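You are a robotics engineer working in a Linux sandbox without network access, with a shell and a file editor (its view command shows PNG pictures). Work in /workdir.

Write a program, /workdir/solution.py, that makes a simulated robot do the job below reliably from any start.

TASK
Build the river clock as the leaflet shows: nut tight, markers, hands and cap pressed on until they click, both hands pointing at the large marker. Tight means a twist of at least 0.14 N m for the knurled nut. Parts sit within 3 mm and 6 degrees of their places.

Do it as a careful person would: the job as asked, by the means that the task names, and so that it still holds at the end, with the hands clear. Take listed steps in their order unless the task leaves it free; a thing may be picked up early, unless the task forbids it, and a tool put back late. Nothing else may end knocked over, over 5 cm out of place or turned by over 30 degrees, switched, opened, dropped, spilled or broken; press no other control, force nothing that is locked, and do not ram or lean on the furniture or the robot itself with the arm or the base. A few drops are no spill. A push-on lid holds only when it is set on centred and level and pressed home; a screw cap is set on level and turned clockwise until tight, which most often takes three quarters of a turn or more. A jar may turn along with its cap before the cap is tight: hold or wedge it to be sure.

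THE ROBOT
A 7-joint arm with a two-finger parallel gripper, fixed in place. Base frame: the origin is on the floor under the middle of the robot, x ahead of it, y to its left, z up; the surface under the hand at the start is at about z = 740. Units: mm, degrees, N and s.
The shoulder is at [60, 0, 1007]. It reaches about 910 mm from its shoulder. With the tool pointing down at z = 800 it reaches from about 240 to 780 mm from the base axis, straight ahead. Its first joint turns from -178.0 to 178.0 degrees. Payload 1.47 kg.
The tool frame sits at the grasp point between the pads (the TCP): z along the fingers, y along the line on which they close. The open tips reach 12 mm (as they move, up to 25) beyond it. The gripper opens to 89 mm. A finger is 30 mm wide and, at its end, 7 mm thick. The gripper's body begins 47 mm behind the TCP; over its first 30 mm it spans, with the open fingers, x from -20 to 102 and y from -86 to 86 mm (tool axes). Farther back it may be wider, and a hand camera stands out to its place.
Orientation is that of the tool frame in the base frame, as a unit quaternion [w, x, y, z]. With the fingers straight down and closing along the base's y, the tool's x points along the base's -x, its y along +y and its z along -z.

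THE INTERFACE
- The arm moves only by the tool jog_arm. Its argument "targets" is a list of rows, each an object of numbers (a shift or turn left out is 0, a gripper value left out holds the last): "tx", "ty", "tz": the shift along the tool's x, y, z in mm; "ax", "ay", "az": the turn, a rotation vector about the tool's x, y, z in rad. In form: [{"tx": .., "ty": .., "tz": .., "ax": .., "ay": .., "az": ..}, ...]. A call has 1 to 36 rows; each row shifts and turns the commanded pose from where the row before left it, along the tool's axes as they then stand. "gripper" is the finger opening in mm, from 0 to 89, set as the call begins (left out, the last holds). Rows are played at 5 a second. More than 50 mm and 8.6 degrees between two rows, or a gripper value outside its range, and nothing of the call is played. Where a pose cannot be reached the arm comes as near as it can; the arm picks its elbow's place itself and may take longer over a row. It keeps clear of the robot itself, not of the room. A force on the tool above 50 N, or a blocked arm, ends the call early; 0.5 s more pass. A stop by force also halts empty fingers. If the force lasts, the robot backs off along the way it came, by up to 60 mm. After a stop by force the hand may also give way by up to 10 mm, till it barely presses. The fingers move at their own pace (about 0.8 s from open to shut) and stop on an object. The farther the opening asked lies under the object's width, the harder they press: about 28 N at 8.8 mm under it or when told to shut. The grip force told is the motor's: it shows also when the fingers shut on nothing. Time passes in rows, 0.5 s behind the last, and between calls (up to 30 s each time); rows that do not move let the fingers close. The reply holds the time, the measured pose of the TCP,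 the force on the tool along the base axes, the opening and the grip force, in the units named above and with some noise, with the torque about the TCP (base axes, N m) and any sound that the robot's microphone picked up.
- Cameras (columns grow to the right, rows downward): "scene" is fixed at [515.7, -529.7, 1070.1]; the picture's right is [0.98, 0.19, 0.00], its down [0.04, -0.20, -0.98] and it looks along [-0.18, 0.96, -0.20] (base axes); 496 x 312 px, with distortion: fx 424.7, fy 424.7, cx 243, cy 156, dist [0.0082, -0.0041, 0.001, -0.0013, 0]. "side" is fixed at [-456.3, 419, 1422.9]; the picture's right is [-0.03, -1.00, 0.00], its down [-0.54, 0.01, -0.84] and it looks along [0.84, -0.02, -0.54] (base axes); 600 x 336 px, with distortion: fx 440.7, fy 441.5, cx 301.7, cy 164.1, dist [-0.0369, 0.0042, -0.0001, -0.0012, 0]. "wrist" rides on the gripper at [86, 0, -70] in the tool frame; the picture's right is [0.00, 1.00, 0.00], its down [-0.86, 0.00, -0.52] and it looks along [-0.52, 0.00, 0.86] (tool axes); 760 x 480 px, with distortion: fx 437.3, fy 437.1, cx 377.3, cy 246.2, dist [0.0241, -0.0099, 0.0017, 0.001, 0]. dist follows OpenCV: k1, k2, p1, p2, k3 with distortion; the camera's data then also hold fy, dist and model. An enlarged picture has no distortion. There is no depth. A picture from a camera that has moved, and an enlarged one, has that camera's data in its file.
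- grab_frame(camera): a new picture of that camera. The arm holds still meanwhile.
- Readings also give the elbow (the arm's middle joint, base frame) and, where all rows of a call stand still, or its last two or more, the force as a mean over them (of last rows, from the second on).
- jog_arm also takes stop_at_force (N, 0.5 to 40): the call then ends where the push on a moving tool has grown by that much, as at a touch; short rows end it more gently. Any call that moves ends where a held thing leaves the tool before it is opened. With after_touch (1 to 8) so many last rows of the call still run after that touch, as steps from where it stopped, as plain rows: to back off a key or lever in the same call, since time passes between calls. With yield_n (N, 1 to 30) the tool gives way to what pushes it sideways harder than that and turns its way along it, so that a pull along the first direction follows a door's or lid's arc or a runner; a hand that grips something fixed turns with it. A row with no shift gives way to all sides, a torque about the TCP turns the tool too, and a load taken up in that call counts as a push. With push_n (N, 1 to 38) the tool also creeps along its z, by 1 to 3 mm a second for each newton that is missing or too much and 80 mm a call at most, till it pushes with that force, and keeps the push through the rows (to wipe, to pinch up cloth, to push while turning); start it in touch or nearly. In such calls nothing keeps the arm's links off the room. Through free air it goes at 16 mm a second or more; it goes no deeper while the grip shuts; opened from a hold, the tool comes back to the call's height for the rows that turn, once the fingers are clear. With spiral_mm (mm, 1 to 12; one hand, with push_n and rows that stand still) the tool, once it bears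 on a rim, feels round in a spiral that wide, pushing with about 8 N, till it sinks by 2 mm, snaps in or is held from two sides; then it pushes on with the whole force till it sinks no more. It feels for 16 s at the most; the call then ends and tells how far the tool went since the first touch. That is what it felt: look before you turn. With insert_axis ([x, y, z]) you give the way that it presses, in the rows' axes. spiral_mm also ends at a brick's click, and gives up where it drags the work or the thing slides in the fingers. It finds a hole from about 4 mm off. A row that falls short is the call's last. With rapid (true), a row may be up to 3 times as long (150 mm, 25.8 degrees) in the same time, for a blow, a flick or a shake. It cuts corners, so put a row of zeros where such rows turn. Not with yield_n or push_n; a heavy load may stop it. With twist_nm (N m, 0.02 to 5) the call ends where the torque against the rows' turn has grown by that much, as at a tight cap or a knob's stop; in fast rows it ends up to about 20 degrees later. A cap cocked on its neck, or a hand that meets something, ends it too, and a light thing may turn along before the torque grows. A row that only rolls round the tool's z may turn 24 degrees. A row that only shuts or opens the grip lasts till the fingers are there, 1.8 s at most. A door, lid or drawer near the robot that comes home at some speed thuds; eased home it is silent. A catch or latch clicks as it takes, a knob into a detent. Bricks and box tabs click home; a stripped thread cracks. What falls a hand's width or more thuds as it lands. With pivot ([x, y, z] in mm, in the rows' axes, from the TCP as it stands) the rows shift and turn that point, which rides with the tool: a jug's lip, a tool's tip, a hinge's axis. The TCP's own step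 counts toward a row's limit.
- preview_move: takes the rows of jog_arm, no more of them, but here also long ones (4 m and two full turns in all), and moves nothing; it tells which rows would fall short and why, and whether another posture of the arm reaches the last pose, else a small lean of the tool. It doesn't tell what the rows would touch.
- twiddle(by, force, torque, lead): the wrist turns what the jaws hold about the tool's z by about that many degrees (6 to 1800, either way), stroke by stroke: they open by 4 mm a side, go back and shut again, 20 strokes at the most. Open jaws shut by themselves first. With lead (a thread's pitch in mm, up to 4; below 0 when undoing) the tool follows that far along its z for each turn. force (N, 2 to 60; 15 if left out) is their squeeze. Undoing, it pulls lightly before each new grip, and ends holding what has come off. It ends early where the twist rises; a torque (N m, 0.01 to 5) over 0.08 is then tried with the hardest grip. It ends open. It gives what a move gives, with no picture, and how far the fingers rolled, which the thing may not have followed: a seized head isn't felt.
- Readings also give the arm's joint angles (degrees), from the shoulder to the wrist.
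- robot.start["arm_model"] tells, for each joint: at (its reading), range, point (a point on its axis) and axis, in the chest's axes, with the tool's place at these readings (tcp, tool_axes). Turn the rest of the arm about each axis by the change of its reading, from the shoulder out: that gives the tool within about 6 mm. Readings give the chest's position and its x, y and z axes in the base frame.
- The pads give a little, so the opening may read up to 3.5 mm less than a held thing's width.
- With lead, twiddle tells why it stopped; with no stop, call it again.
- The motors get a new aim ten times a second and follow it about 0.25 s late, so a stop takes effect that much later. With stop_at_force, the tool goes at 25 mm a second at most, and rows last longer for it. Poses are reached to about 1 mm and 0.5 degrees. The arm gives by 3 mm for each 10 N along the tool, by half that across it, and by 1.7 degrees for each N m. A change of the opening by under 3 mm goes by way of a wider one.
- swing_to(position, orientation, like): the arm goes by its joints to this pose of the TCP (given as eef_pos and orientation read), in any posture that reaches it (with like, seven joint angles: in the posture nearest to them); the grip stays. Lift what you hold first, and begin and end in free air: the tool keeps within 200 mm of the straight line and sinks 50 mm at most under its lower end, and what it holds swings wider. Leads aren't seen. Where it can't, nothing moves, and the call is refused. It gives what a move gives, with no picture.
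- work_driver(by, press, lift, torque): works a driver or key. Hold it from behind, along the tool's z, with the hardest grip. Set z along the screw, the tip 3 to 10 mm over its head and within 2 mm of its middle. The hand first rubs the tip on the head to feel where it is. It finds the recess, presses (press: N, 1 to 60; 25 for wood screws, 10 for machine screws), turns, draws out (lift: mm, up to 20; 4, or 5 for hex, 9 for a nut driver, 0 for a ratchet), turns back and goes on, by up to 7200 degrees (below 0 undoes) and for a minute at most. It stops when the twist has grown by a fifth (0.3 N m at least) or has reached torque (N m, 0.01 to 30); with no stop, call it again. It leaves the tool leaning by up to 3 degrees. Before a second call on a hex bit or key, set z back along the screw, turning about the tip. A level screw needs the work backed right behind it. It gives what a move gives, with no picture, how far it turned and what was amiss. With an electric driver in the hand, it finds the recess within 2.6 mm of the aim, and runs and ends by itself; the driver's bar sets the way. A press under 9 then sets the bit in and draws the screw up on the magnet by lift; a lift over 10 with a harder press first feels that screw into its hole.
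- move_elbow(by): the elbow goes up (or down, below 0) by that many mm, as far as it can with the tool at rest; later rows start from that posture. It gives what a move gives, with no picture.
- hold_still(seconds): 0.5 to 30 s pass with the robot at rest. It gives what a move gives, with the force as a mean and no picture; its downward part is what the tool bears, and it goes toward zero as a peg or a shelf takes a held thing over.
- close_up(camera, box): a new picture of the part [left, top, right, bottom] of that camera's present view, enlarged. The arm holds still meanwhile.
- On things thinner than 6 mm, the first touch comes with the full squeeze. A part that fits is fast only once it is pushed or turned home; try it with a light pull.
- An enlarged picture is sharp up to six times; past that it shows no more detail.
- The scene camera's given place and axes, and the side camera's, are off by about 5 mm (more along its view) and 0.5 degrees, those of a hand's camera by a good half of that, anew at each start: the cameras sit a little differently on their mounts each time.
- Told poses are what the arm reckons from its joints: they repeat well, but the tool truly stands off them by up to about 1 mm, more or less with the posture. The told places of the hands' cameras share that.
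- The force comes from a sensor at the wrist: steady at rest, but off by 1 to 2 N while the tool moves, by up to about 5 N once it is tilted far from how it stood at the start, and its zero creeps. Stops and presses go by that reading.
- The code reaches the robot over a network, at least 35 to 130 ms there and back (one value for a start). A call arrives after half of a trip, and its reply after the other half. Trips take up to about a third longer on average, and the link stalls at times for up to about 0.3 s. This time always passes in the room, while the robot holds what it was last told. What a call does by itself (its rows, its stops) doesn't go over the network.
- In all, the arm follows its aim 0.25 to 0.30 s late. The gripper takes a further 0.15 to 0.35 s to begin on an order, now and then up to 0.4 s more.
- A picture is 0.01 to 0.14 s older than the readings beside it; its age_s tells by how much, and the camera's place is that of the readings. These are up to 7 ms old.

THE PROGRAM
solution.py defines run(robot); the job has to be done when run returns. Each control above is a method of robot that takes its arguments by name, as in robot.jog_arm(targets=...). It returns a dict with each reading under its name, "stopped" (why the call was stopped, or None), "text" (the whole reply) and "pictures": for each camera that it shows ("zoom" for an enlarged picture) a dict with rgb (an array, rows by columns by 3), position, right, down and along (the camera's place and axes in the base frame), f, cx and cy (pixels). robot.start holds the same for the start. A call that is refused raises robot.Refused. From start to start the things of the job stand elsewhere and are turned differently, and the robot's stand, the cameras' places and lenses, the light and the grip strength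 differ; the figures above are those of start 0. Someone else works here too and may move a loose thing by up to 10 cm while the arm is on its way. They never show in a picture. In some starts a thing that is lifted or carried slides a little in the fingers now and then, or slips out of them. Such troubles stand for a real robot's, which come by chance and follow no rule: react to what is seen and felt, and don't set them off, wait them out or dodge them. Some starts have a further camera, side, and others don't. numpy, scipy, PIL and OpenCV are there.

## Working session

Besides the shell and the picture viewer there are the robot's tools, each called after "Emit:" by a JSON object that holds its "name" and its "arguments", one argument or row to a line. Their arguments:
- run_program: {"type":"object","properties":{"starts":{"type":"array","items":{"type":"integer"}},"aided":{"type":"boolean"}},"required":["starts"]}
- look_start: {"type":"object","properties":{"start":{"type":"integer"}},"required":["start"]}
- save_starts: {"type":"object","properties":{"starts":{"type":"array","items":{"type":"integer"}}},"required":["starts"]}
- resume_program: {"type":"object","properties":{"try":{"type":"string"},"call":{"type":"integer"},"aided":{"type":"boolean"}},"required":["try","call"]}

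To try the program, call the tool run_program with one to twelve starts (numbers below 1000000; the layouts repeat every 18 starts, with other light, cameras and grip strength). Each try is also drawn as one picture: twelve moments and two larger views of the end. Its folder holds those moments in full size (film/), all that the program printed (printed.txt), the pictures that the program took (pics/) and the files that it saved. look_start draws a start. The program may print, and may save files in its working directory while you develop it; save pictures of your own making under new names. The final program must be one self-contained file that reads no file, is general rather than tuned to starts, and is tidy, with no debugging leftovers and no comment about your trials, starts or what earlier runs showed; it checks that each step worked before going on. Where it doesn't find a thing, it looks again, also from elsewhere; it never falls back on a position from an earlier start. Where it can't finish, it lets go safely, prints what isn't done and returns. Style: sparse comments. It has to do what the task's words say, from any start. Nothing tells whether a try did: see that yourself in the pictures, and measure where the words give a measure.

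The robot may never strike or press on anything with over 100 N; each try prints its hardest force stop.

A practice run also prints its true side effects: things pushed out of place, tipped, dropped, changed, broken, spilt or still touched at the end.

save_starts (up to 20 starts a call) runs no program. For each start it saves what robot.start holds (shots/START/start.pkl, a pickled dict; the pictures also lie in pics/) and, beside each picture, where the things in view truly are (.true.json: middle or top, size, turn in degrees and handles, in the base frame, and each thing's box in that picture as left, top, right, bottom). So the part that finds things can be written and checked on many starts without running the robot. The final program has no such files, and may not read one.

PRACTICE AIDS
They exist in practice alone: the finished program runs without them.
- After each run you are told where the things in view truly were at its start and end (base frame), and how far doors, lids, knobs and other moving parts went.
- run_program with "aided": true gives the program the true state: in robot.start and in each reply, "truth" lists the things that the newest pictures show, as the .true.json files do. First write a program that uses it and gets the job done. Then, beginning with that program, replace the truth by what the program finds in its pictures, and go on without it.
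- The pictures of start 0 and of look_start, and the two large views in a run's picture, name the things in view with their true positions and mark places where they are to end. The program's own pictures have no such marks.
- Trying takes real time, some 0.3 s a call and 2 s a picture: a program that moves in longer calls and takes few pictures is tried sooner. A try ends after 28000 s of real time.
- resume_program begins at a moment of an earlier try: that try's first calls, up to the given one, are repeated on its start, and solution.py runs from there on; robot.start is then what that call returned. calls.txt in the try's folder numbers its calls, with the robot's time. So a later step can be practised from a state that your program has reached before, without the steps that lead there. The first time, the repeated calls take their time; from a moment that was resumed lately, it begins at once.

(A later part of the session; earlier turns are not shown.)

```bash
cd /workdir/src; cat a_core.py b_edge.py c_map.py
```

```text
"""Builds the river clock: movement, face, washer, nut, markers, hour hand, minute hand, cap."""
import math
from collections import namedtuple
from functools import partial
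from itertools import islice, product

import cv2
import numpy as np
from scipy import ndimage
from scipy.optimize import least_squares
from scipy.spatial.transform import Rotation

UP = np.array([0., 0., 1.])
TABLE = 740.


class Trouble(Exception):
    pass


def rot(axis, deg):
    return Rotation.from_rotvec(np.asarray(axis, float) * math.radians(deg)).as_matrix()


def rot_z(deg):
    return rot(UP, deg)


def heading(deg):
    return np.array([math.cos(math.radians(deg)), math.sin(math.radians(deg)), 0.])


def bearing(v):
    return math.degrees(math.atan2(v[1], v[0]))


def wrap(deg, period=360.):
    return (deg + period / 2) % period - period / 2


def unit(v):
    return v / np.linalg.norm(v, axis=-1, keepdims=True)


def apart(a, b):
    return np.linalg.norm((a - b)[..., :2], axis=-1)


def at_height(point, z):
    return np.array([point[0], point[1], z], float)


def ramp(values, low, high):
    return np.clip((values - low) / (high - low), 0, 1)


class View:
    """A picture with its camera; mount is the correction of the camera's place (mm) and turn (degrees)."""

    def __init__(self, pic, tool, mount):
        self.rgb = np.ascontiguousarray(pic['rgb'], np.float32)
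        self.tone = cv2.GaussianBlur(np.log(self.rgb + 20), (0, 0), .8)
        self.told = (np.array(pic['position'], float),
                     Rotation.from_matrix(np.array([pic['right'], pic['down'], pic['along']], float).T).as_matrix())
        self.f = np.array([pic['f'], pic.get('fy', pic['f'])], float)
        self.c = np.array([pic['cx'], pic['cy']], float)
        self.dist = np.array(pic.get('dist', [0] * 5), float)
        self.size = np.array(self.rgb.shape[1::-1])
        self.tool = tool
        self.correct(mount)

    def correct(self, mount):
        pos, axes = self.told
        self.pos = pos + axes @ mount[:3]
        self.axes = axes @ rot(mount[3:], 1)

    def project(self, points):
        q = (np.asarray(points) - self.pos) @ self.axes
        depth = np.maximum(q[..., 2], 1.)
        x, y = np.clip(q[..., 0] / depth, -1.6, 1.6), np.clip(q[..., 1] / depth, -1.6, 1.6)
        k1, k2, p1, p2, k3 = self.dist
        r2 = x * x + y * y
        gain = 1 + r2 * (k1 + r2 * (k2 + r2 * k3))
        return self.c + self.f * np.stack([x * gain + 2 * p1 * x * y + p2 * (r2 + 2 * x * x),
                                           y * gain + 2 * p2 * x * y + p1 * (r2 + 2 * y * y)], -1)

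    def scale(self, point):
        return self.f[0] / max((point - self.pos) @ self.axes[:, 2], 1.)

    def inside(self, pixels, margin=0.):
        return np.all((pixels >= margin) & (pixels <= self.size - 1 - margin), axis=-1)

    def sample(self, pixels, image):
        pixels = np.asarray(pixels, np.float32)
        return cv2.remap(image, pixels[..., 0], pixels[..., 1], cv2.INTER_LINEAR, borderMode=cv2.BORDER_REPLICATE)


# Edge models are rows of a point and the edge's direction there.

def line(a, b, spacing):
    a, b = np.array(a, float), np.array(b, float)
    n = max(2, int(np.linalg.norm(b - a) / spacing))
    return np.hstack([a + (b - a) * ((np.arange(n) + .5) / n)[:, None], np.tile(unit(b - a), (n, 1))])


def chain(corners, z, spacing):
    return np.vstack([line((*a, z), (*b, z), spacing) for a, b in zip(corners, corners[1:])])


def ring(radius, z, spacing=.7, centre=(0., 0.)):
    a = np.linspace(0, 2 * np.pi, max(10, int(6 * radius / spacing)), endpoint=False)
    c, s = np.cos(a), np.sin(a)
    return np.stack([centre[0] + radius * c, centre[1] + radius * s, 0 * a + z, -s, c, 0 * a], 1)


def placed(edges, pos, axes):
    return np.hstack([edges[:, :3] @ axes.T + pos, edges[:, 3:] @ axes.T])


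def turned(sections, extra=(), spacing=.7):
    """The edges that an eye sees of a part made of (radius, bottom, top) cylinders."""
    def model(eye):
        edges = list(extra)
        for radius, low, high in sections:
            edges += [ring(radius, z, spacing) for z in (low, high)]
            if math.hypot(*eye[:2]) > 2 * radius:
                for side in (-1, 1):
                    foot = radius * heading(bearing(eye) + side * math.degrees(math.acos(radius / math.hypot(*eye[:2]))))
                    edges.append(line(foot + low * UP, foot + high * UP, spacing))
        edges = np.vstack(edges)
        points = edges[:, :3]
        rays = eye - points + 1e-6
        nearest = -(points[:, :2] * rays[:, :2]).sum(1) / (rays[:, :2] ** 2).sum(1)
        seen = np.ones(len(edges), bool)
        for radius, low, high in sections:
            ends = np.sort([(z - points[:, 2]) / rays[:, 2] for z in (low + .05, high - .05)], axis=0).clip(0, 1)
            closest = points + np.clip(nearest, *ends)[:, None] * rays
            seen &= (ends[1] <= ends[0]) | (np.hypot(*closest[:, :2].T) > radius - .01)
        return edges[seen]
    return model


def find_edges(view, edges, reach):
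    """For each model point: the picture's edge across it, the normal there and the edge's strength."""
    pixels = view.project(edges[:, :3])
    along = view.project(edges[:, :3] + .2 * edges[:, 3:]) - pixels + 1e-9
    normals = unit(along[:, ::-1] * [1, -1])
    span = max(reach * view.scale(edges[:, :3].mean(0)), 1.5)
    steps = np.arange(-math.ceil(2 * span) - 4, math.ceil(2 * span) + 5) / 2
    strip = view.sample(pixels[:, None] + steps[:, None] * normals[:, None], view.tone)
    strength = np.linalg.norm(ndimage.gaussian_filter1d(strip, 1.5, axis=1, order=1), axis=2)
    peak = (strength >= np.roll(strength, 1, 1)) & (strength > np.roll(strength, -1, 1)) & (np.abs(steps) <= span)
    best = np.clip(np.argmax(peak * np.sqrt(strength) * np.exp(-(steps / span) ** 2), 1), 1, len(steps) - 2)
    rows = np.arange(len(edges))
    low, top, high = (strength[rows, best + k] for k in (-1, 0, 1))
    offset = steps[best] + .25 * np.clip((high - low) / np.maximum(2 * top - low - high, 1e-9), -1, 1)
    return pixels + offset[:, None] * normals, normals, top * peak[rows, best] * view.inside(pixels, 3)


Fit = namedtuple('Fit', 'pos axes share')


def fit_edges(views, model, pos, axes, spread, reaches=(2.5, 1.2, .6, .4), frame=np.eye(3)):
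    """Shift and turn a model, by about spread (mm and degrees along frame), onto the edges in the pictures."""
    spread = np.array(spread, float)
    free = np.eye(6)[spread > 0] * spread

    def pose(x):
        change = x @ free
        return pos + frame @ change[:3], rot(frame @ change[3:], 1) @ axes

    x = np.zeros(len(free))
    for reach in reaches:
        p, r = pose(x)
        marks = []
        for view in views:
            edges = model((view.pos - p) @ r)
            found, normals, strength = find_edges(view, placed(edges, p, r), reach)
            weight = np.sqrt(np.minimum(strength / (np.percentile(strength, 60) + 1e-6), 1))
            marks.append((view, edges[:, :3], found, normals / view.scale(p), weight, strength))

        def offsets(y):
            q, s = pose(y)
            return np.concatenate([((v.project(e @ s.T + q) - f) * n).sum(1) for v, e, f, n, _, _ in marks])

        weights = np.concatenate([m[4] for m in marks])
        x = least_squares(lambda y: np.r_[offsets(y) * weights, y * reach / 4], x, loss='cauchy', f_scale=reach / 4, max_nfev=8).x
    strength = np.concatenate([m[5] for m in marks])
    grain = max(.25, .7 / views[0].scale(pos))
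    good = (np.abs(offsets(x)) < grain) * ramp(strength, .004, .012)
    return Fit(*pose(x), float(good.mean()))


def tip_reach(width):
    return math.sqrt(55. ** 2 - (width / 2 - 9) ** 2) - 30.


def clear_of_fingers(view):
    mask = np.ones(view.rgb.shape[:2], np.uint8)
    pos, axes, width = view.tool
    for side in (-1, 1):
        for thickness, start in ((8, 1), (15, -10), (22, -36)):
            corners = np.array([(x, side * (width / 2 + y), tip_reach(width) + z)
                                for x in (-15.5, 15.5) for y in (-1, thickness) for z in (start, -60)])
            cv2.fillConvexPoly(mask, cv2.convexHull(view.project(pos + corners @ axes.T).astype(np.int32)), 0)
    return cv2.erode(mask, np.ones((7, 7), np.uint8)).astype(np.float32)


def bench_colour(view):
    """Logarithm of the commonest warm colour in the picture."""
    logs = np.log(cv2.GaussianBlur(view.rgb, (0, 0), 1.5)[::4, ::4].reshape(-1, 3) + 4)
    logs = logs[logs[:, 0] - logs[:, 2] >= min(.3, np.percentile(logs[:, 0] - logs[:, 2], 90))]
    colour = np.median(logs, 0)
    for _ in range(4):
        off = logs - colour
        off = np.abs(off - .7 * off.mean(1, keepdims=True)).max(1)
        colour = np.median(logs[off <= max(.09, off.min())], 0)
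    if colour[0] > math.log(252):
        colour[0] = max(colour[0], colour[1] + .28)
    return colour


def tints(view, colour):
    """Brightness, green over red and blue over green against the bench, and what is burnt out."""
    rgb = cv2.GaussianBlur(view.rgb, (0, 0), .8)
    (r, g, b), burnt = np.moveaxis(np.log(rgb + 4) - colour.astype(np.float32), 2, 0), ramp(rgb, 244, 252)
    # A burnt-out channel is taken to be as strong as it would be on wood.
    g = g + burnt[..., 1] * np.maximum(b - .07 - g, 0)
    r = r + burnt[..., 0] * np.maximum(g - .11 * ramp(g, .15, .35) - r, 0)
    return np.dstack([(r + g + b) / 3, g - r, b - g, burnt[..., 2]])


def light(t):
    return t[..., 0]


def bench(t):
    return ramp(np.hypot(t[..., 1], .6 * t[..., 2]), .08, .04)


def pale(t):
    return ramp(t[..., 1], .025, .06) * ramp(t[..., 2], .3, .2) * ramp(t[..., 0], .03, .22)


def walnut(t):
    return ramp(t[..., 2] - t[..., 1], .08, .13) * ramp(t[..., 1], .15, .08)


def grey(t):
    return ramp(t[..., 1], .1, .18) * ramp(t[..., 2], .1, .22) * ramp(t[..., 2], .75, .55)


def black(t):
    return grey(t) * ramp(t[..., 0], .25, .05)


def dark(t):
    return np.maximum(black(t), ramp(t[..., 0], -.3, -.6))


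def white(t):
    return np.max([grey(t) * ramp(t[..., 0], 0., .25), ramp(t[..., 0], .55, .7), t[..., 3]], 0)


def red(t):
    return ramp(t[..., 1], -.14, -.25)


def blue(t):
    return ramp(t[..., 1] + t[..., 2], .8, 1.05) * ramp(t[..., 1], .35, .55)


def brass(t):
    return ramp(t[..., 2], -.1, -.3)


def shiny(t):
    return np.maximum(brass(t), ramp(t[..., 1], .14, .22) * ramp(t[..., 0], .2, .4))


def wooden(t):
    return np.maximum(bench(t), pale(t)) * (1 - shiny(t))


def box(x0, x1, y0, y1):
    return lambda x, y: (x >= x0) & (x <= x1) & (y >= y0) & (y <= y1)


def band(inner, outer, centres=((0., 0.),)):
    return lambda x, y: np.any([np.abs(np.hypot(x - c[0], y - c[1]) - (inner + outer) / 2) <= (outer - inner) / 2 for c in centres], 0)


def rim(x0, x1, y0, y1, gap, width):
    return lambda x, y: (box(x0 - gap - width, x1 + gap + width, y0 - gap - width, y1 + gap + width)(x, y)
                         & ~box(x0 - gap, x1 + gap, y0 - gap, y1 + gap)(x, y))


def grid(centre, half, step, z):
    x, y = np.meshgrid(*[np.arange(-half, half + step / 2, step)] * 2)
    return np.dstack([x + centre[0], y + centre[1], np.full_like(x, z, float)])


Pattern = namedtuple('Pattern', 'size period terms')


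class Survey:
    """Pictures of the bench, laid onto level planes to search them for patterns of (colour, region, weight) terms."""

    def __init__(self, views, colour=None):
        self.views = views
        self.tints = [tints(v, bench_colour(v) if colour is None else colour) for v in views]
        self.clear = [clear_of_fingers(v) for v in views]

    def shares(self, colours, points):
        """How much of each colour the points show, trusting steep views most."""
        total, sums = 1e-9, [0] * len(colours)
        for view, tint, clear in zip(self.views, self.tints, self.clear):
            pixels = view.project(points)
            weight = (view.sample(pixels, clear) > .99) * view.inside(pixels, 1) * unit(view.pos - points)[..., 2] ** 6
            sample = view.sample(pixels, tint)
            total, sums = total + weight, [s + colour(sample) * weight for s, colour in zip(sums, colours)]
        return [(s / total).astype(np.float32) for s in sums]

    def bench_top(self, points):
        """Which points of a grid lie within the outline of the largest wooden area."""
        areas = ndimage.label(ndimage.minimum_filter(self.shares([wooden], points)[0] > .4, 3))[0]
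        cells = np.argwhere(areas == np.bincount(areas[areas > 0], minlength=1).argmax())[:, ::-1].astype(np.int32)
        return cv2.fillConvexPoly(np.zeros(areas.shape, np.uint8), cv2.convexHull(cells), 1) > 0

    def scores(self, pattern, points, yaws):
        step = points[0, 1, 0] - points[0, 0, 0]
        colours = list(dict.fromkeys(term[0] for term in pattern.terms))
        shares = self.shares(colours, points)
        x, y = np.meshgrid(*[np.arange(-round(pattern.size / step), round(pattern.size / step) + 1) * step] * 2)
        best, turn = np.full(points.shape[:2], -9.), np.zeros(points.shape[:2])
        for yaw in yaws:
            c, s, _ = heading(yaw)
            score = 0
            for share, colour in zip(shares, colours):
                masks = [(region(c * x + s * y, c * y - s * x), weight) for kind, region, weight in pattern.terms if kind is colour]
                kernel = sum(mask * weight / max(mask.sum(), 1) for mask, weight in masks).astype(np.float32)
                score = score + cv2.filter2D(share, -1, kernel, borderType=cv2.BORDER_CONSTANT)
            best, turn = np.maximum(best, score), np.where(score > best, yaw, turn)
        return best, turn

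    def near(self, pattern, centre, reach, step, yaws):
        """Score, place and yaw of the best match within reach of centre."""
        points = grid(centre, pattern.size + reach, step, centre[2])
        score, yaw = self.scores(pattern, points, yaws)
        at = np.unravel_index(np.argmax(np.where(apart(points, centre) <= reach, score, -9)), score.shape)
        return float(score[at]), points[at], float(yaw[at])

    def find(self, pattern, centre, reach, step):
        turn = min(pattern.period, math.degrees(1.5 * step / pattern.size))
        _, pos, yaw = self.near(pattern, centre, reach, step, np.arange(0, pattern.period, turn))
        return self.near(pattern, pos, 2.5 * step, step / 3, yaw + turn * np.linspace(-1, 1, 9))

    def peaks(self, pattern, points, allowed, least, spacing, most):
        """Scores and places of a round pattern, best first."""
        score, found = np.where(allowed, self.scores(pattern, points, [0])[0], -9), []
        while score.max() > least and len(found) < most:
            found.append((score.max(), points[np.unravel_index(score.argmax(), score.shape)]))
            score[apart(points, found[-1][1]) < spacing] = -9
        return found
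```

```bash
cd /workdir/src; cat d_parts.py
```

```text
DOTS = np.array([62 * heading(a) for a in (30, 60, 120, 150, 210, 240, 300, 330)])
REST_TURN = -12
CORNERS = ((1, 1), (-1, 1), (-1, -1), (1, -1))


def river(x, y):
    return (np.hypot(x, y) < 82) & (np.abs(y - 24.5 * np.sin(x / 39)) < 14)


def hand_pattern(tip):
    def body(x, y, grown=0):
        return band(0, 7 + grown)(x, y) | box(0, tip - 5 + 2 * grown, -3 - grown, 3 + grown)(x, y)
    return Pattern(tip + 14, 360, [(pale, band(3.5, 7), .45), (pale, box(8, tip - 12, -3, 3), .3), (pale, box(tip - 16, tip - 6, -2, 2), .25),
                                   (pale, lambda x, y: body(x, y, 8) & ~body(x, y, 4), -1.2),
                                   (pale, box(tip + 1, tip + 9, -2, 2), -.3), (brass, body, -.5)])


PATTERNS = {
    'jig': Pattern(150, 360, [(red, box(-38, 38, -88, -75), .4), (pale, box(-98, 98, -70, 98), .4), (bench, rim(-100, 100, -95, 100, 2, 10), .2)]),
    'leaflet': Pattern(252, 360, [(white, box(-208, 208, 1, 9), .45), (bench, box(-208, 208, -11, -2), .25),
                                  (bench, lambda x, y: box(213, 250, -4, 5)(np.abs(x), y), .15),
                                  (white, lambda x, y: box(170, 208, 1, 9)(np.abs(x), y), .15)]),
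    'face': Pattern(100, 360, [(blue, river, .5), (walnut, lambda x, y: (np.hypot(x, y) < 82) & (y > -72) & (np.abs(y) > 42), .5),
                               (walnut, lambda x, y: (np.hypot(x, y) < 96) & ((np.hypot(x, y) > 87) | (y < -76)), -.4)]),
    'dots': Pattern(72, 360, [(light, band(0, 2, DOTS), 1), (light, band(3.5, 6, DOTS), -1)]),
    'twelve': Pattern(86, 360, [(light, band(4.4, 5.5, [(0, 62)]), -1), (light, band(7, 9, [(0, 62)]), 1), (walnut, box(-18, 18, 76, 82), 1)]),
    'block': Pattern(115, 180, [(pale, box(-99, 99, -21, 21), 1), (pale, rim(-100, 100, -22, 22, 2, 10), -1.5)]),
    'dark': Pattern(62, 1, [(dark, band(0, 8), .4), (dark, band(8, 24), .4), (wooden, band(45, 62), .2)]),
    'movement': Pattern(62, 90, [(black, box(-27, 27, -27, 27), .6), (wooden, rim(-28, 28, -28, 28, 1, 7), .2),
                                 (wooden, rim(-28, 28, -28, 28, 8, 8), .2)]),
    'washer': Pattern(20, 1, [(grey, band(7.5, 11.5), 1), (grey, band(0, 3.5), -.4), (grey, band(15, 20), -.5), (wooden, band(15, 20), .2)]),
    'hub': Pattern(16, 1, [(pale, band(3.5, 6.5), 1), (pale, band(11, 15), -1.3), (brass, band(0, 7), -.5)]),
    'hour hand': hand_pattern(38),
    'minute hand': hand_pattern(51),
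}

SHAFT = [(5, 33, 43.5), (3, 45, 54), (2, 54, 63), (1.1, 63, 68)]
STACK = [(12.5, 32, 34), (11, 34, 43), (8, 45.7, 53.7), (7, 54.7, 62.7)]


def movement_edges(eye):
    """The shaft and the case's silhouette."""
    sides = [placed(line((28, -23, 0), (28, 23, 0), 1.), UP * z, rot_z(a)) for a in (0, 90, 180, 270)
             for z, facing in ((.7, eye[2] < 0), (17., eye[2] > 18)) if (eye @ heading(a) > 28) != facing]
    return turned(SHAFT, sides, .5)(eye)


def jig_edges(_):
    bracket = [(13.7, 29.7), (13.7, 37.7), (37.7, 37.7), (37.7, 13.7), (29.7, 13.7)]
    return np.vstack([chain([(a * x, b * y) for x, y in bracket], 6, 1.5) for a, b in CORNERS]
                     + [ring(7, 17.5, 1.5, (50 * a, 50 * b)) for a, b in CORNERS])


# tips: how far above the part's foot the finger tips take it; lumps: convex pieces that make up its body.
Shape = namedtuple('Shape', 'width height tips edges lumps')


def drums(sections):
    return [np.vstack([ring(radius, z, 1.5)[:, :3] for z in (low, high)]) for radius, low, high in sections]


def round_shape(height, tips, sections, *extra):
    return Shape(2 * max(s[0] for s in sections), height, tips, turned(sections, extra), drums([*sections, (1, 0, height)]))


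def hand_shape(radius, bore, root, shoulder, tip):
    hub, blade = [(radius, 0, 7.9)], [(radius, root), shoulder, (tip, 0), (shoulder[0], -shoulder[1]), (radius, -root)]
    below, above = (turned(hub, [ring(bore, end), chain(blade, side, 1.)]) for end, side in ((0, 0), (8, 2)))
    return Shape(2 * radius, 8, 3, lambda eye: (above if eye[2] > 1 else below)(eye),
                 drums(hub) + [np.array([(x, y, z) for x, y in blade for z in (0, 2)])])


SHAPES = {
    'movement': Shape(56, 18, 8, movement_edges, drums([(5, 18, 45)] + SHAFT[1:3]) + [np.array(list(product((-27, 27), (-27, 27), (0, 18))))]),
    'bush': round_shape(20, 3, [(5, 0, 20)]),
    'washer': round_shape(2, -4.5, [(12.5, 0, 2)], ring(5.5, 2)),
    'nut': round_shape(9, 2, [(11, 0, 9)], ring(5.2, 9)),
    'small marker': round_shape(17, 9, [(3.8, .5, 7), (6, 7, 16.1)], ring(5.2, 17)),
    'large marker': round_shape(17, 9, [(5.8, .5, 7), (8, 7, 16.1)], ring(7.2, 17)),
    'cap': round_shape(9, 1.5, [(6, 0, 7.7)], ring(4.85, 9), ring(6, 4.1), ring(1.4, 0)),
    'hour hand': hand_shape(8, 3.3, 4, (26.6, 5), 38),
    'minute hand': hand_shape(7, 2.3, 2.9, (36, 3.4), 51),
}
SHAPES['stud'] = SHAPES['large marker']
STUDS = ('small marker', 'large marker', 'cap')
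BRASS = STUDS + ('nut',)
HANDS = ('hour hand', 'minute hand')
# A hand's hub is eight-sided to the touch, and creeps round in the fingers unless it is held by its flats.
HUB_FLATS = np.array([22.5, -22.5, 67.5, -67.5])

# Obstacles are upright prisms: x, y, half length, half width, corner radius, height.
SOLIDS = {
    'jig': [(0, 3, 100, 97.5, 0, 0), (0, -81.5, 40, 6.5, 0, 27)] + [(50 * a, 50 * b, 0, 0, 7, 18) for a, b in CORNERS]
           + [(26 * a, 26 * b, 12, 12, 0, 6) for a, b in CORNERS],
    'leaflet': [(0, 99 + 3.4 * k, 211.5, 100 - 3.4 * k, 0, 13.4 * (k + 1)) for k in range(20)],
    'block': [(0, 0, 101, 23, 0, 17)],
    'rest': [(-40, 0, 8, 60, 0, 24), (40, 0, 8, 60, 0, 24), (0, 0, 32, 12, 0, 12)],
    'face': [(0, 0, 0, 0, 85, 14)],
    'movement': [(0, 0, 28, 28, 0, 18), (0, 0, 0, 0, 6, 74)],
    'hour hand': [(0, 0, 0, 0, 8, 8), (21, 0, 17, 5, 0, 2)],
    'minute hand': [(0, 0, 0, 0, 7, 8), (27, 0, 24, 4, 0, 2)],
}


class Thing:
    """pos is the middle of the foot; the axes' z runs from foot to top and their x along a hand's blade."""

    def __init__(self, kind, pos, axes=np.eye(3)):
        self.kind, self.pos, self.axes = kind, np.array(pos, float), axes
        self.fitted = False

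    @property
    def yaw(self):
        return bearing(self.axes[:, 0])

    @property
    def middle(self):
        return self.pos + self.axes[:, 2] * SHAPES[self.kind].height / 2

    @property
    def standing(self):
        return self.axes[2, 2] > .995

    @property
    def lies(self):
        return abs(self.axes[2, 2]) < .6

    @property
    def leans(self):
        return .6 <= abs(self.axes[2, 2]) <= .995

    @property
    def lumps(self):
        return [self.pos + lump @ self.axes.T for lump in SHAPES[self.kind].lumps]

    @property
    def depth(self):
        """From the middle down to the lowest point."""
        return self.middle[2] - np.vstack(self.lumps)[:, 2].min()

    @property
    def top(self):
        return np.vstack(self.lumps)[:, 2].max()

    def spot(self, x, y, z=0.):
        return self.pos + self.axes @ [x, y, z]

    def solids(self):
        """Rows of x, y, yaw, half length, half width, corner radius, top."""
        if not self.standing:
            outlines = [(cv2.minAreaRect(lump[:, :2].astype(np.float32)), lump[:, 2].max()) for lump in self.lumps]
            return [(*centre, yaw, size[0] / 2, size[1] / 2, 0, top) for (centre, size, yaw), top in outlines]
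        prisms = SOLIDS.get(self.kind) or [(0, 0, 0, 0, SHAPES[self.kind].width / 2, SHAPES[self.kind].height)]
        return [(*self.spot(x, y)[:2], self.yaw, *size, self.pos[2] + top) for x, y, *size, top in prisms]


def rest_of(face):
    return Thing('rest', at_height(face.pos, TABLE), rot_z(face.yaw + REST_TURN))


def gaps(things, points):
    """For each point and solid: the level distance between them, and how far the point lies under the solid's top."""
    x, y, yaw, length, width, radius, top = np.array([s for thing in things for s in thing.solids()]).T
    c, s = np.cos(np.radians(yaw)), np.sin(np.radians(yaw))
    dx, dy = points[:, :1] - x, points[:, 1:2] - y
    along, across = np.abs(c * dx + s * dy) - length, np.abs(c * dy - s * dx) - width
    distance = np.hypot(np.maximum(along, 0), np.maximum(across, 0)) + np.minimum(np.maximum(along, across), 0) - radius
    return distance, top - points[:, 2:]


def touches(thing, points, margin=10.):
    distance, depth = gaps([thing], points)
    return bool(((distance < margin) & (depth > -margin / 2)).any())


def shell(xs, ys, zs, step):
    points = np.stack(np.meshgrid(*[np.linspace(a, b, 1 + math.ceil((b - a) / step)) for a, b in (xs, ys, zs)]), -1).reshape(-1, 3)
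    return points[((points == points.min(0)) | (points == points.max(0))).any(1)]


BODY = np.vstack([shell((-20, 37), (-52, 52), (-150, -48), 21), shell((37, 110), (-45, 45), (-102, -62), 21),
                  shell((-56, -20), (-25, 25), (-124, -87), 25), shell((-45, 45), (-45, 45), (-300, -150), 45)])


def tool_points(width):
    tip = tip_reach(width)
    knuckle = min(52, 86 - width / 2)
    section = [(0, tip), (3.5, tip), (7, tip), (7, tip - 9), (14, tip - 10), (14, tip - 22), (14, tip - 35), (30, tip - 42),
               (knuckle, -44), (knuckle, -60)]
    return np.vstack([BODY, [(x, side * (width / 2 + y), z) for x in np.linspace(-15, 15, 7) for y, z in section for side in (-1, 1)]])


# Parts are searched for in pictures at a quarter of their size: brass ones by their colour, the others by their edges.

def silhouette(view, lumps, corner, size):
    canvas = np.zeros(size, np.uint8)
    for lump in lumps:
        cv2.fillConvexPoly(canvas, cv2.convexHull(((view.project(lump) - corner) * 4).astype(np.int32)), 255, cv2.LINE_8, 4)
    return canvas / np.float32(255)


def brass_mask(view, place, others=()):
    """1 on brass, -1 off it, and little on the other lumps."""
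    logs = np.log(cv2.GaussianBlur(view.rgb, (0, 0), 2)[::4, ::4] + 4)
    yellow = logs @ np.float32([.3, .7, -1])
    mask = ramp(yellow - np.median(yellow), .2, .5)
    reach = 2 * int(2 * view.scale(place)) + 1
    glare = ramp(logs[..., 1] - np.median(logs[..., 1]), .3, .5) * ramp(logs[..., 1], 5.1, 5.3)
    mask = 2 * np.maximum(mask, glare * cv2.dilate(mask, np.ones((reach, reach), np.uint8))) - 1
    return np.minimum(mask, 1 - .85 * silhouette(view, others, 0, mask.shape))


def edge_field(view, place, others=()):
    """Cosine and sine of twice the edges' direction; 0 where there are none and on the other lumps."""
    down, right = np.gradient(cv2.GaussianBlur(view.tone, (0, 0), 1.2), axis=(0, 1))
    field = ((right + 1j * down) ** 2).sum(2)
    field /= np.abs(field) + .02 ** 2
    parts = [cv2.GaussianBlur(part.astype(np.float32), (0, 0), .8 * view.scale(place))[::4, ::4] for part in (field.real, field.imag)]
    return [part * (1 - silhouette(view, others, 0, part.shape)) for part in parts]


def shift_to_best(views, responses, guess, reach, rises):
    places = np.vstack([grid(guess.middle, reach, reach / 24, guess.middle[2] + rise) for rise in rises])
    score = sum(view.sample(view.project(places) / 4, response) for view, response in zip(views, responses)) / len(views)
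    guess.pos = guess.pos + places[np.unravel_index(score.argmax(), score.shape)] - guess.middle
    return float(score.max())


def match_outline(views, masks, guess, reach, rises, least=.5):
    """Shift a part to where its outline covers most brass; gives that area in mm2, or 0 if it is too small a share."""
    lumps, responses, areas = guess.lumps, [], []
    for view, mask in zip(views, masks):
        anchor = view.project(guess.middle)
        half = int(np.abs(view.project(np.vstack(lumps)) - anchor).max() / 4) + 2
        kernel = silhouette(view, lumps, anchor - 4 * half, (2 * half + 1,) * 2) * np.float32(16 / view.scale(guess.middle) ** 2)
        responses.append(cv2.filter2D(mask, -1, kernel, borderType=cv2.BORDER_CONSTANT))
        areas.append(kernel.sum())
    covered = shift_to_best(views, responses, guess, reach, rises)
    return covered * (covered > least * np.mean(areas))


def match_edges(views, fields, guess, reach, rises):
    """Shift a part to where its edges run along those of the pictures; gives how well they do."""
    responses = []
    for view, field in zip(views, fields):
        edges = placed(SHAPES[guess.kind].edges((view.pos - guess.pos) @ guess.axes), guess.pos, guess.axes)
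        pixels = view.project(edges[:, :3])
        along = np.angle((view.project(edges[:, :3] + .2 * edges[:, 3:]) - pixels) @ [1, 1j])
        cells = np.rint((pixels - view.project(guess.middle)) / 4).astype(int)
        half = np.abs(cells).max()
        kernel = np.zeros((2 * half + 1,) * 2, np.complex64)
        np.add.at(kernel, tuple(cells.T[::-1] + half), -np.exp(2j * along) / len(cells))
        responses.append(sum(cv2.filter2D(f, -1, k.copy(), borderType=cv2.BORDER_CONSTANT) for f, k in zip(field, (kernel.real, kernel.imag))))
    return shift_to_best(views, responses, guess, reach, rises)


def blade_turned(views, hand, rises):
    """The hand's axes, turned about its hub to where the pictures show the blade."""
    fields = [edge_field(view, hand.pos) for view in views]
    return max((hand.axes @ rot_z(turn) for turn in range(-90, 91, 2)),
               key=lambda axes: match_edges(views, fields, Thing(hand.kind, hand.pos, axes), 1., rises))


def attitudes(kind):
    """Groups of the ways that such a part may be turned, each with whether it rests like that on a level floor."""
    def turns(tilts, step, spins=(0,)):
        return [rot_z(yaw) @ rot([0, 1, 0], tilt) @ rot_z(spin) for tilt in tilts for yaw in range(0, 360, step) for spin in spins]

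    if kind in HANDS:
        return [(turns([0], 5), True), (turns([180], 5), True), (turns([90], 8, (-80, 80)), False), (turns([30, 42], 8), False),
                (turns([20], 45, range(0, 360, 10)), False), (turns([160], 90, range(0, 360, 10)), False)]
    if kind == 'movement':
        return [(turns([0], 360, range(0, 90, 5)), True), (turns([14], 45, range(0, 90, 10)), False),
                (turns([30], 45, range(0, 90, 10)), False), (turns([90, 106], 10), False)]
    groups = [(turns([0], 360), True), (turns([20, 40], 30), False), (turns([60, 75], 20), False)]
    if kind != 'washer':
        groups.append((turns([90], 15), True))
    if kind in STUDS:
        groups.append((turns([180], 360), True))
    return groups


def resting(kind, axes, place, floor):
    thing = Thing(kind, np.zeros(3), axes)
    thing.pos = at_height(place, floor + thing.depth) - thing.middle
    return thing


def refine(views, thing, at_rest):
    """Fit the part to the edges in the pictures; gives the share of them that is found, or 0 if that is too small."""
    shape = SHAPES[thing.kind]
    wide = min(1, shape.width / 20) if thing.kind in BRASS else 1
    spread = [2, 2, .7, 0, 0, 6 * (thing.lies or thing.kind in HANDS + ('movement',))] if at_rest else [3, 3, 3, 8, 8, 6]
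    for reaches in [(4 * wide, 2.5 * wide, 1.2)] * (not at_rest) + [(2.5 * wide, 1.2, .6, .4)]:
        thing.pos, thing.axes, share = fit_edges(views, shape.edges, thing.pos, thing.axes, spread, reaches)
    if thing.standing:
        thing.axes = rot_z(thing.yaw)
    return share * (share > (.48 if thing.kind == 'movement' else .56 if at_rest else .75))


def identify(views, kinds, place, floors, reach, rises, others):
    """The part near the place, or None. It stands on one of the floors, or lies or leans on the first or as far over it as it rises."""
    brass = kinds[0] in BRASS
    images, matches = [(brass_mask if brass else edge_field)(view, place, others) for view in views], []
    match = partial(match_outline if brass else match_edges, views, images, reach=reach)
    for kind in kinds:
        for group, at_rest in attitudes(kind):
            for floor in floors if group[0][2, 2] == 1 and kind != 'cap' else floors[:1]:
                guesses = [resting(kind, axes, place, floor) for axes in group]
                ranked = sorted(((match(g, rises=[0] if at_rest else rises), g, at_rest) for g in guesses), key=lambda m: -m[0])
                matches += [m for m in ranked[:1 if at_rest or brass else 2] if m[0] > 0]
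    matches = sorted(matches, key=lambda m: -m[0] * (1 + .15 * m[2]))[:8]
    best, found = 0, None
    for score, thing, at_rest in matches:
        share = refine(views, thing, at_rest)
        merit = share + brass * score / max(m[0] for m in matches) + at_rest * (.07 + .05 * thing.standing + .3 * (thing.pos[2] < floors[0] - 4))
        if share and merit > best:
            best, found = merit, thing
    return found
```

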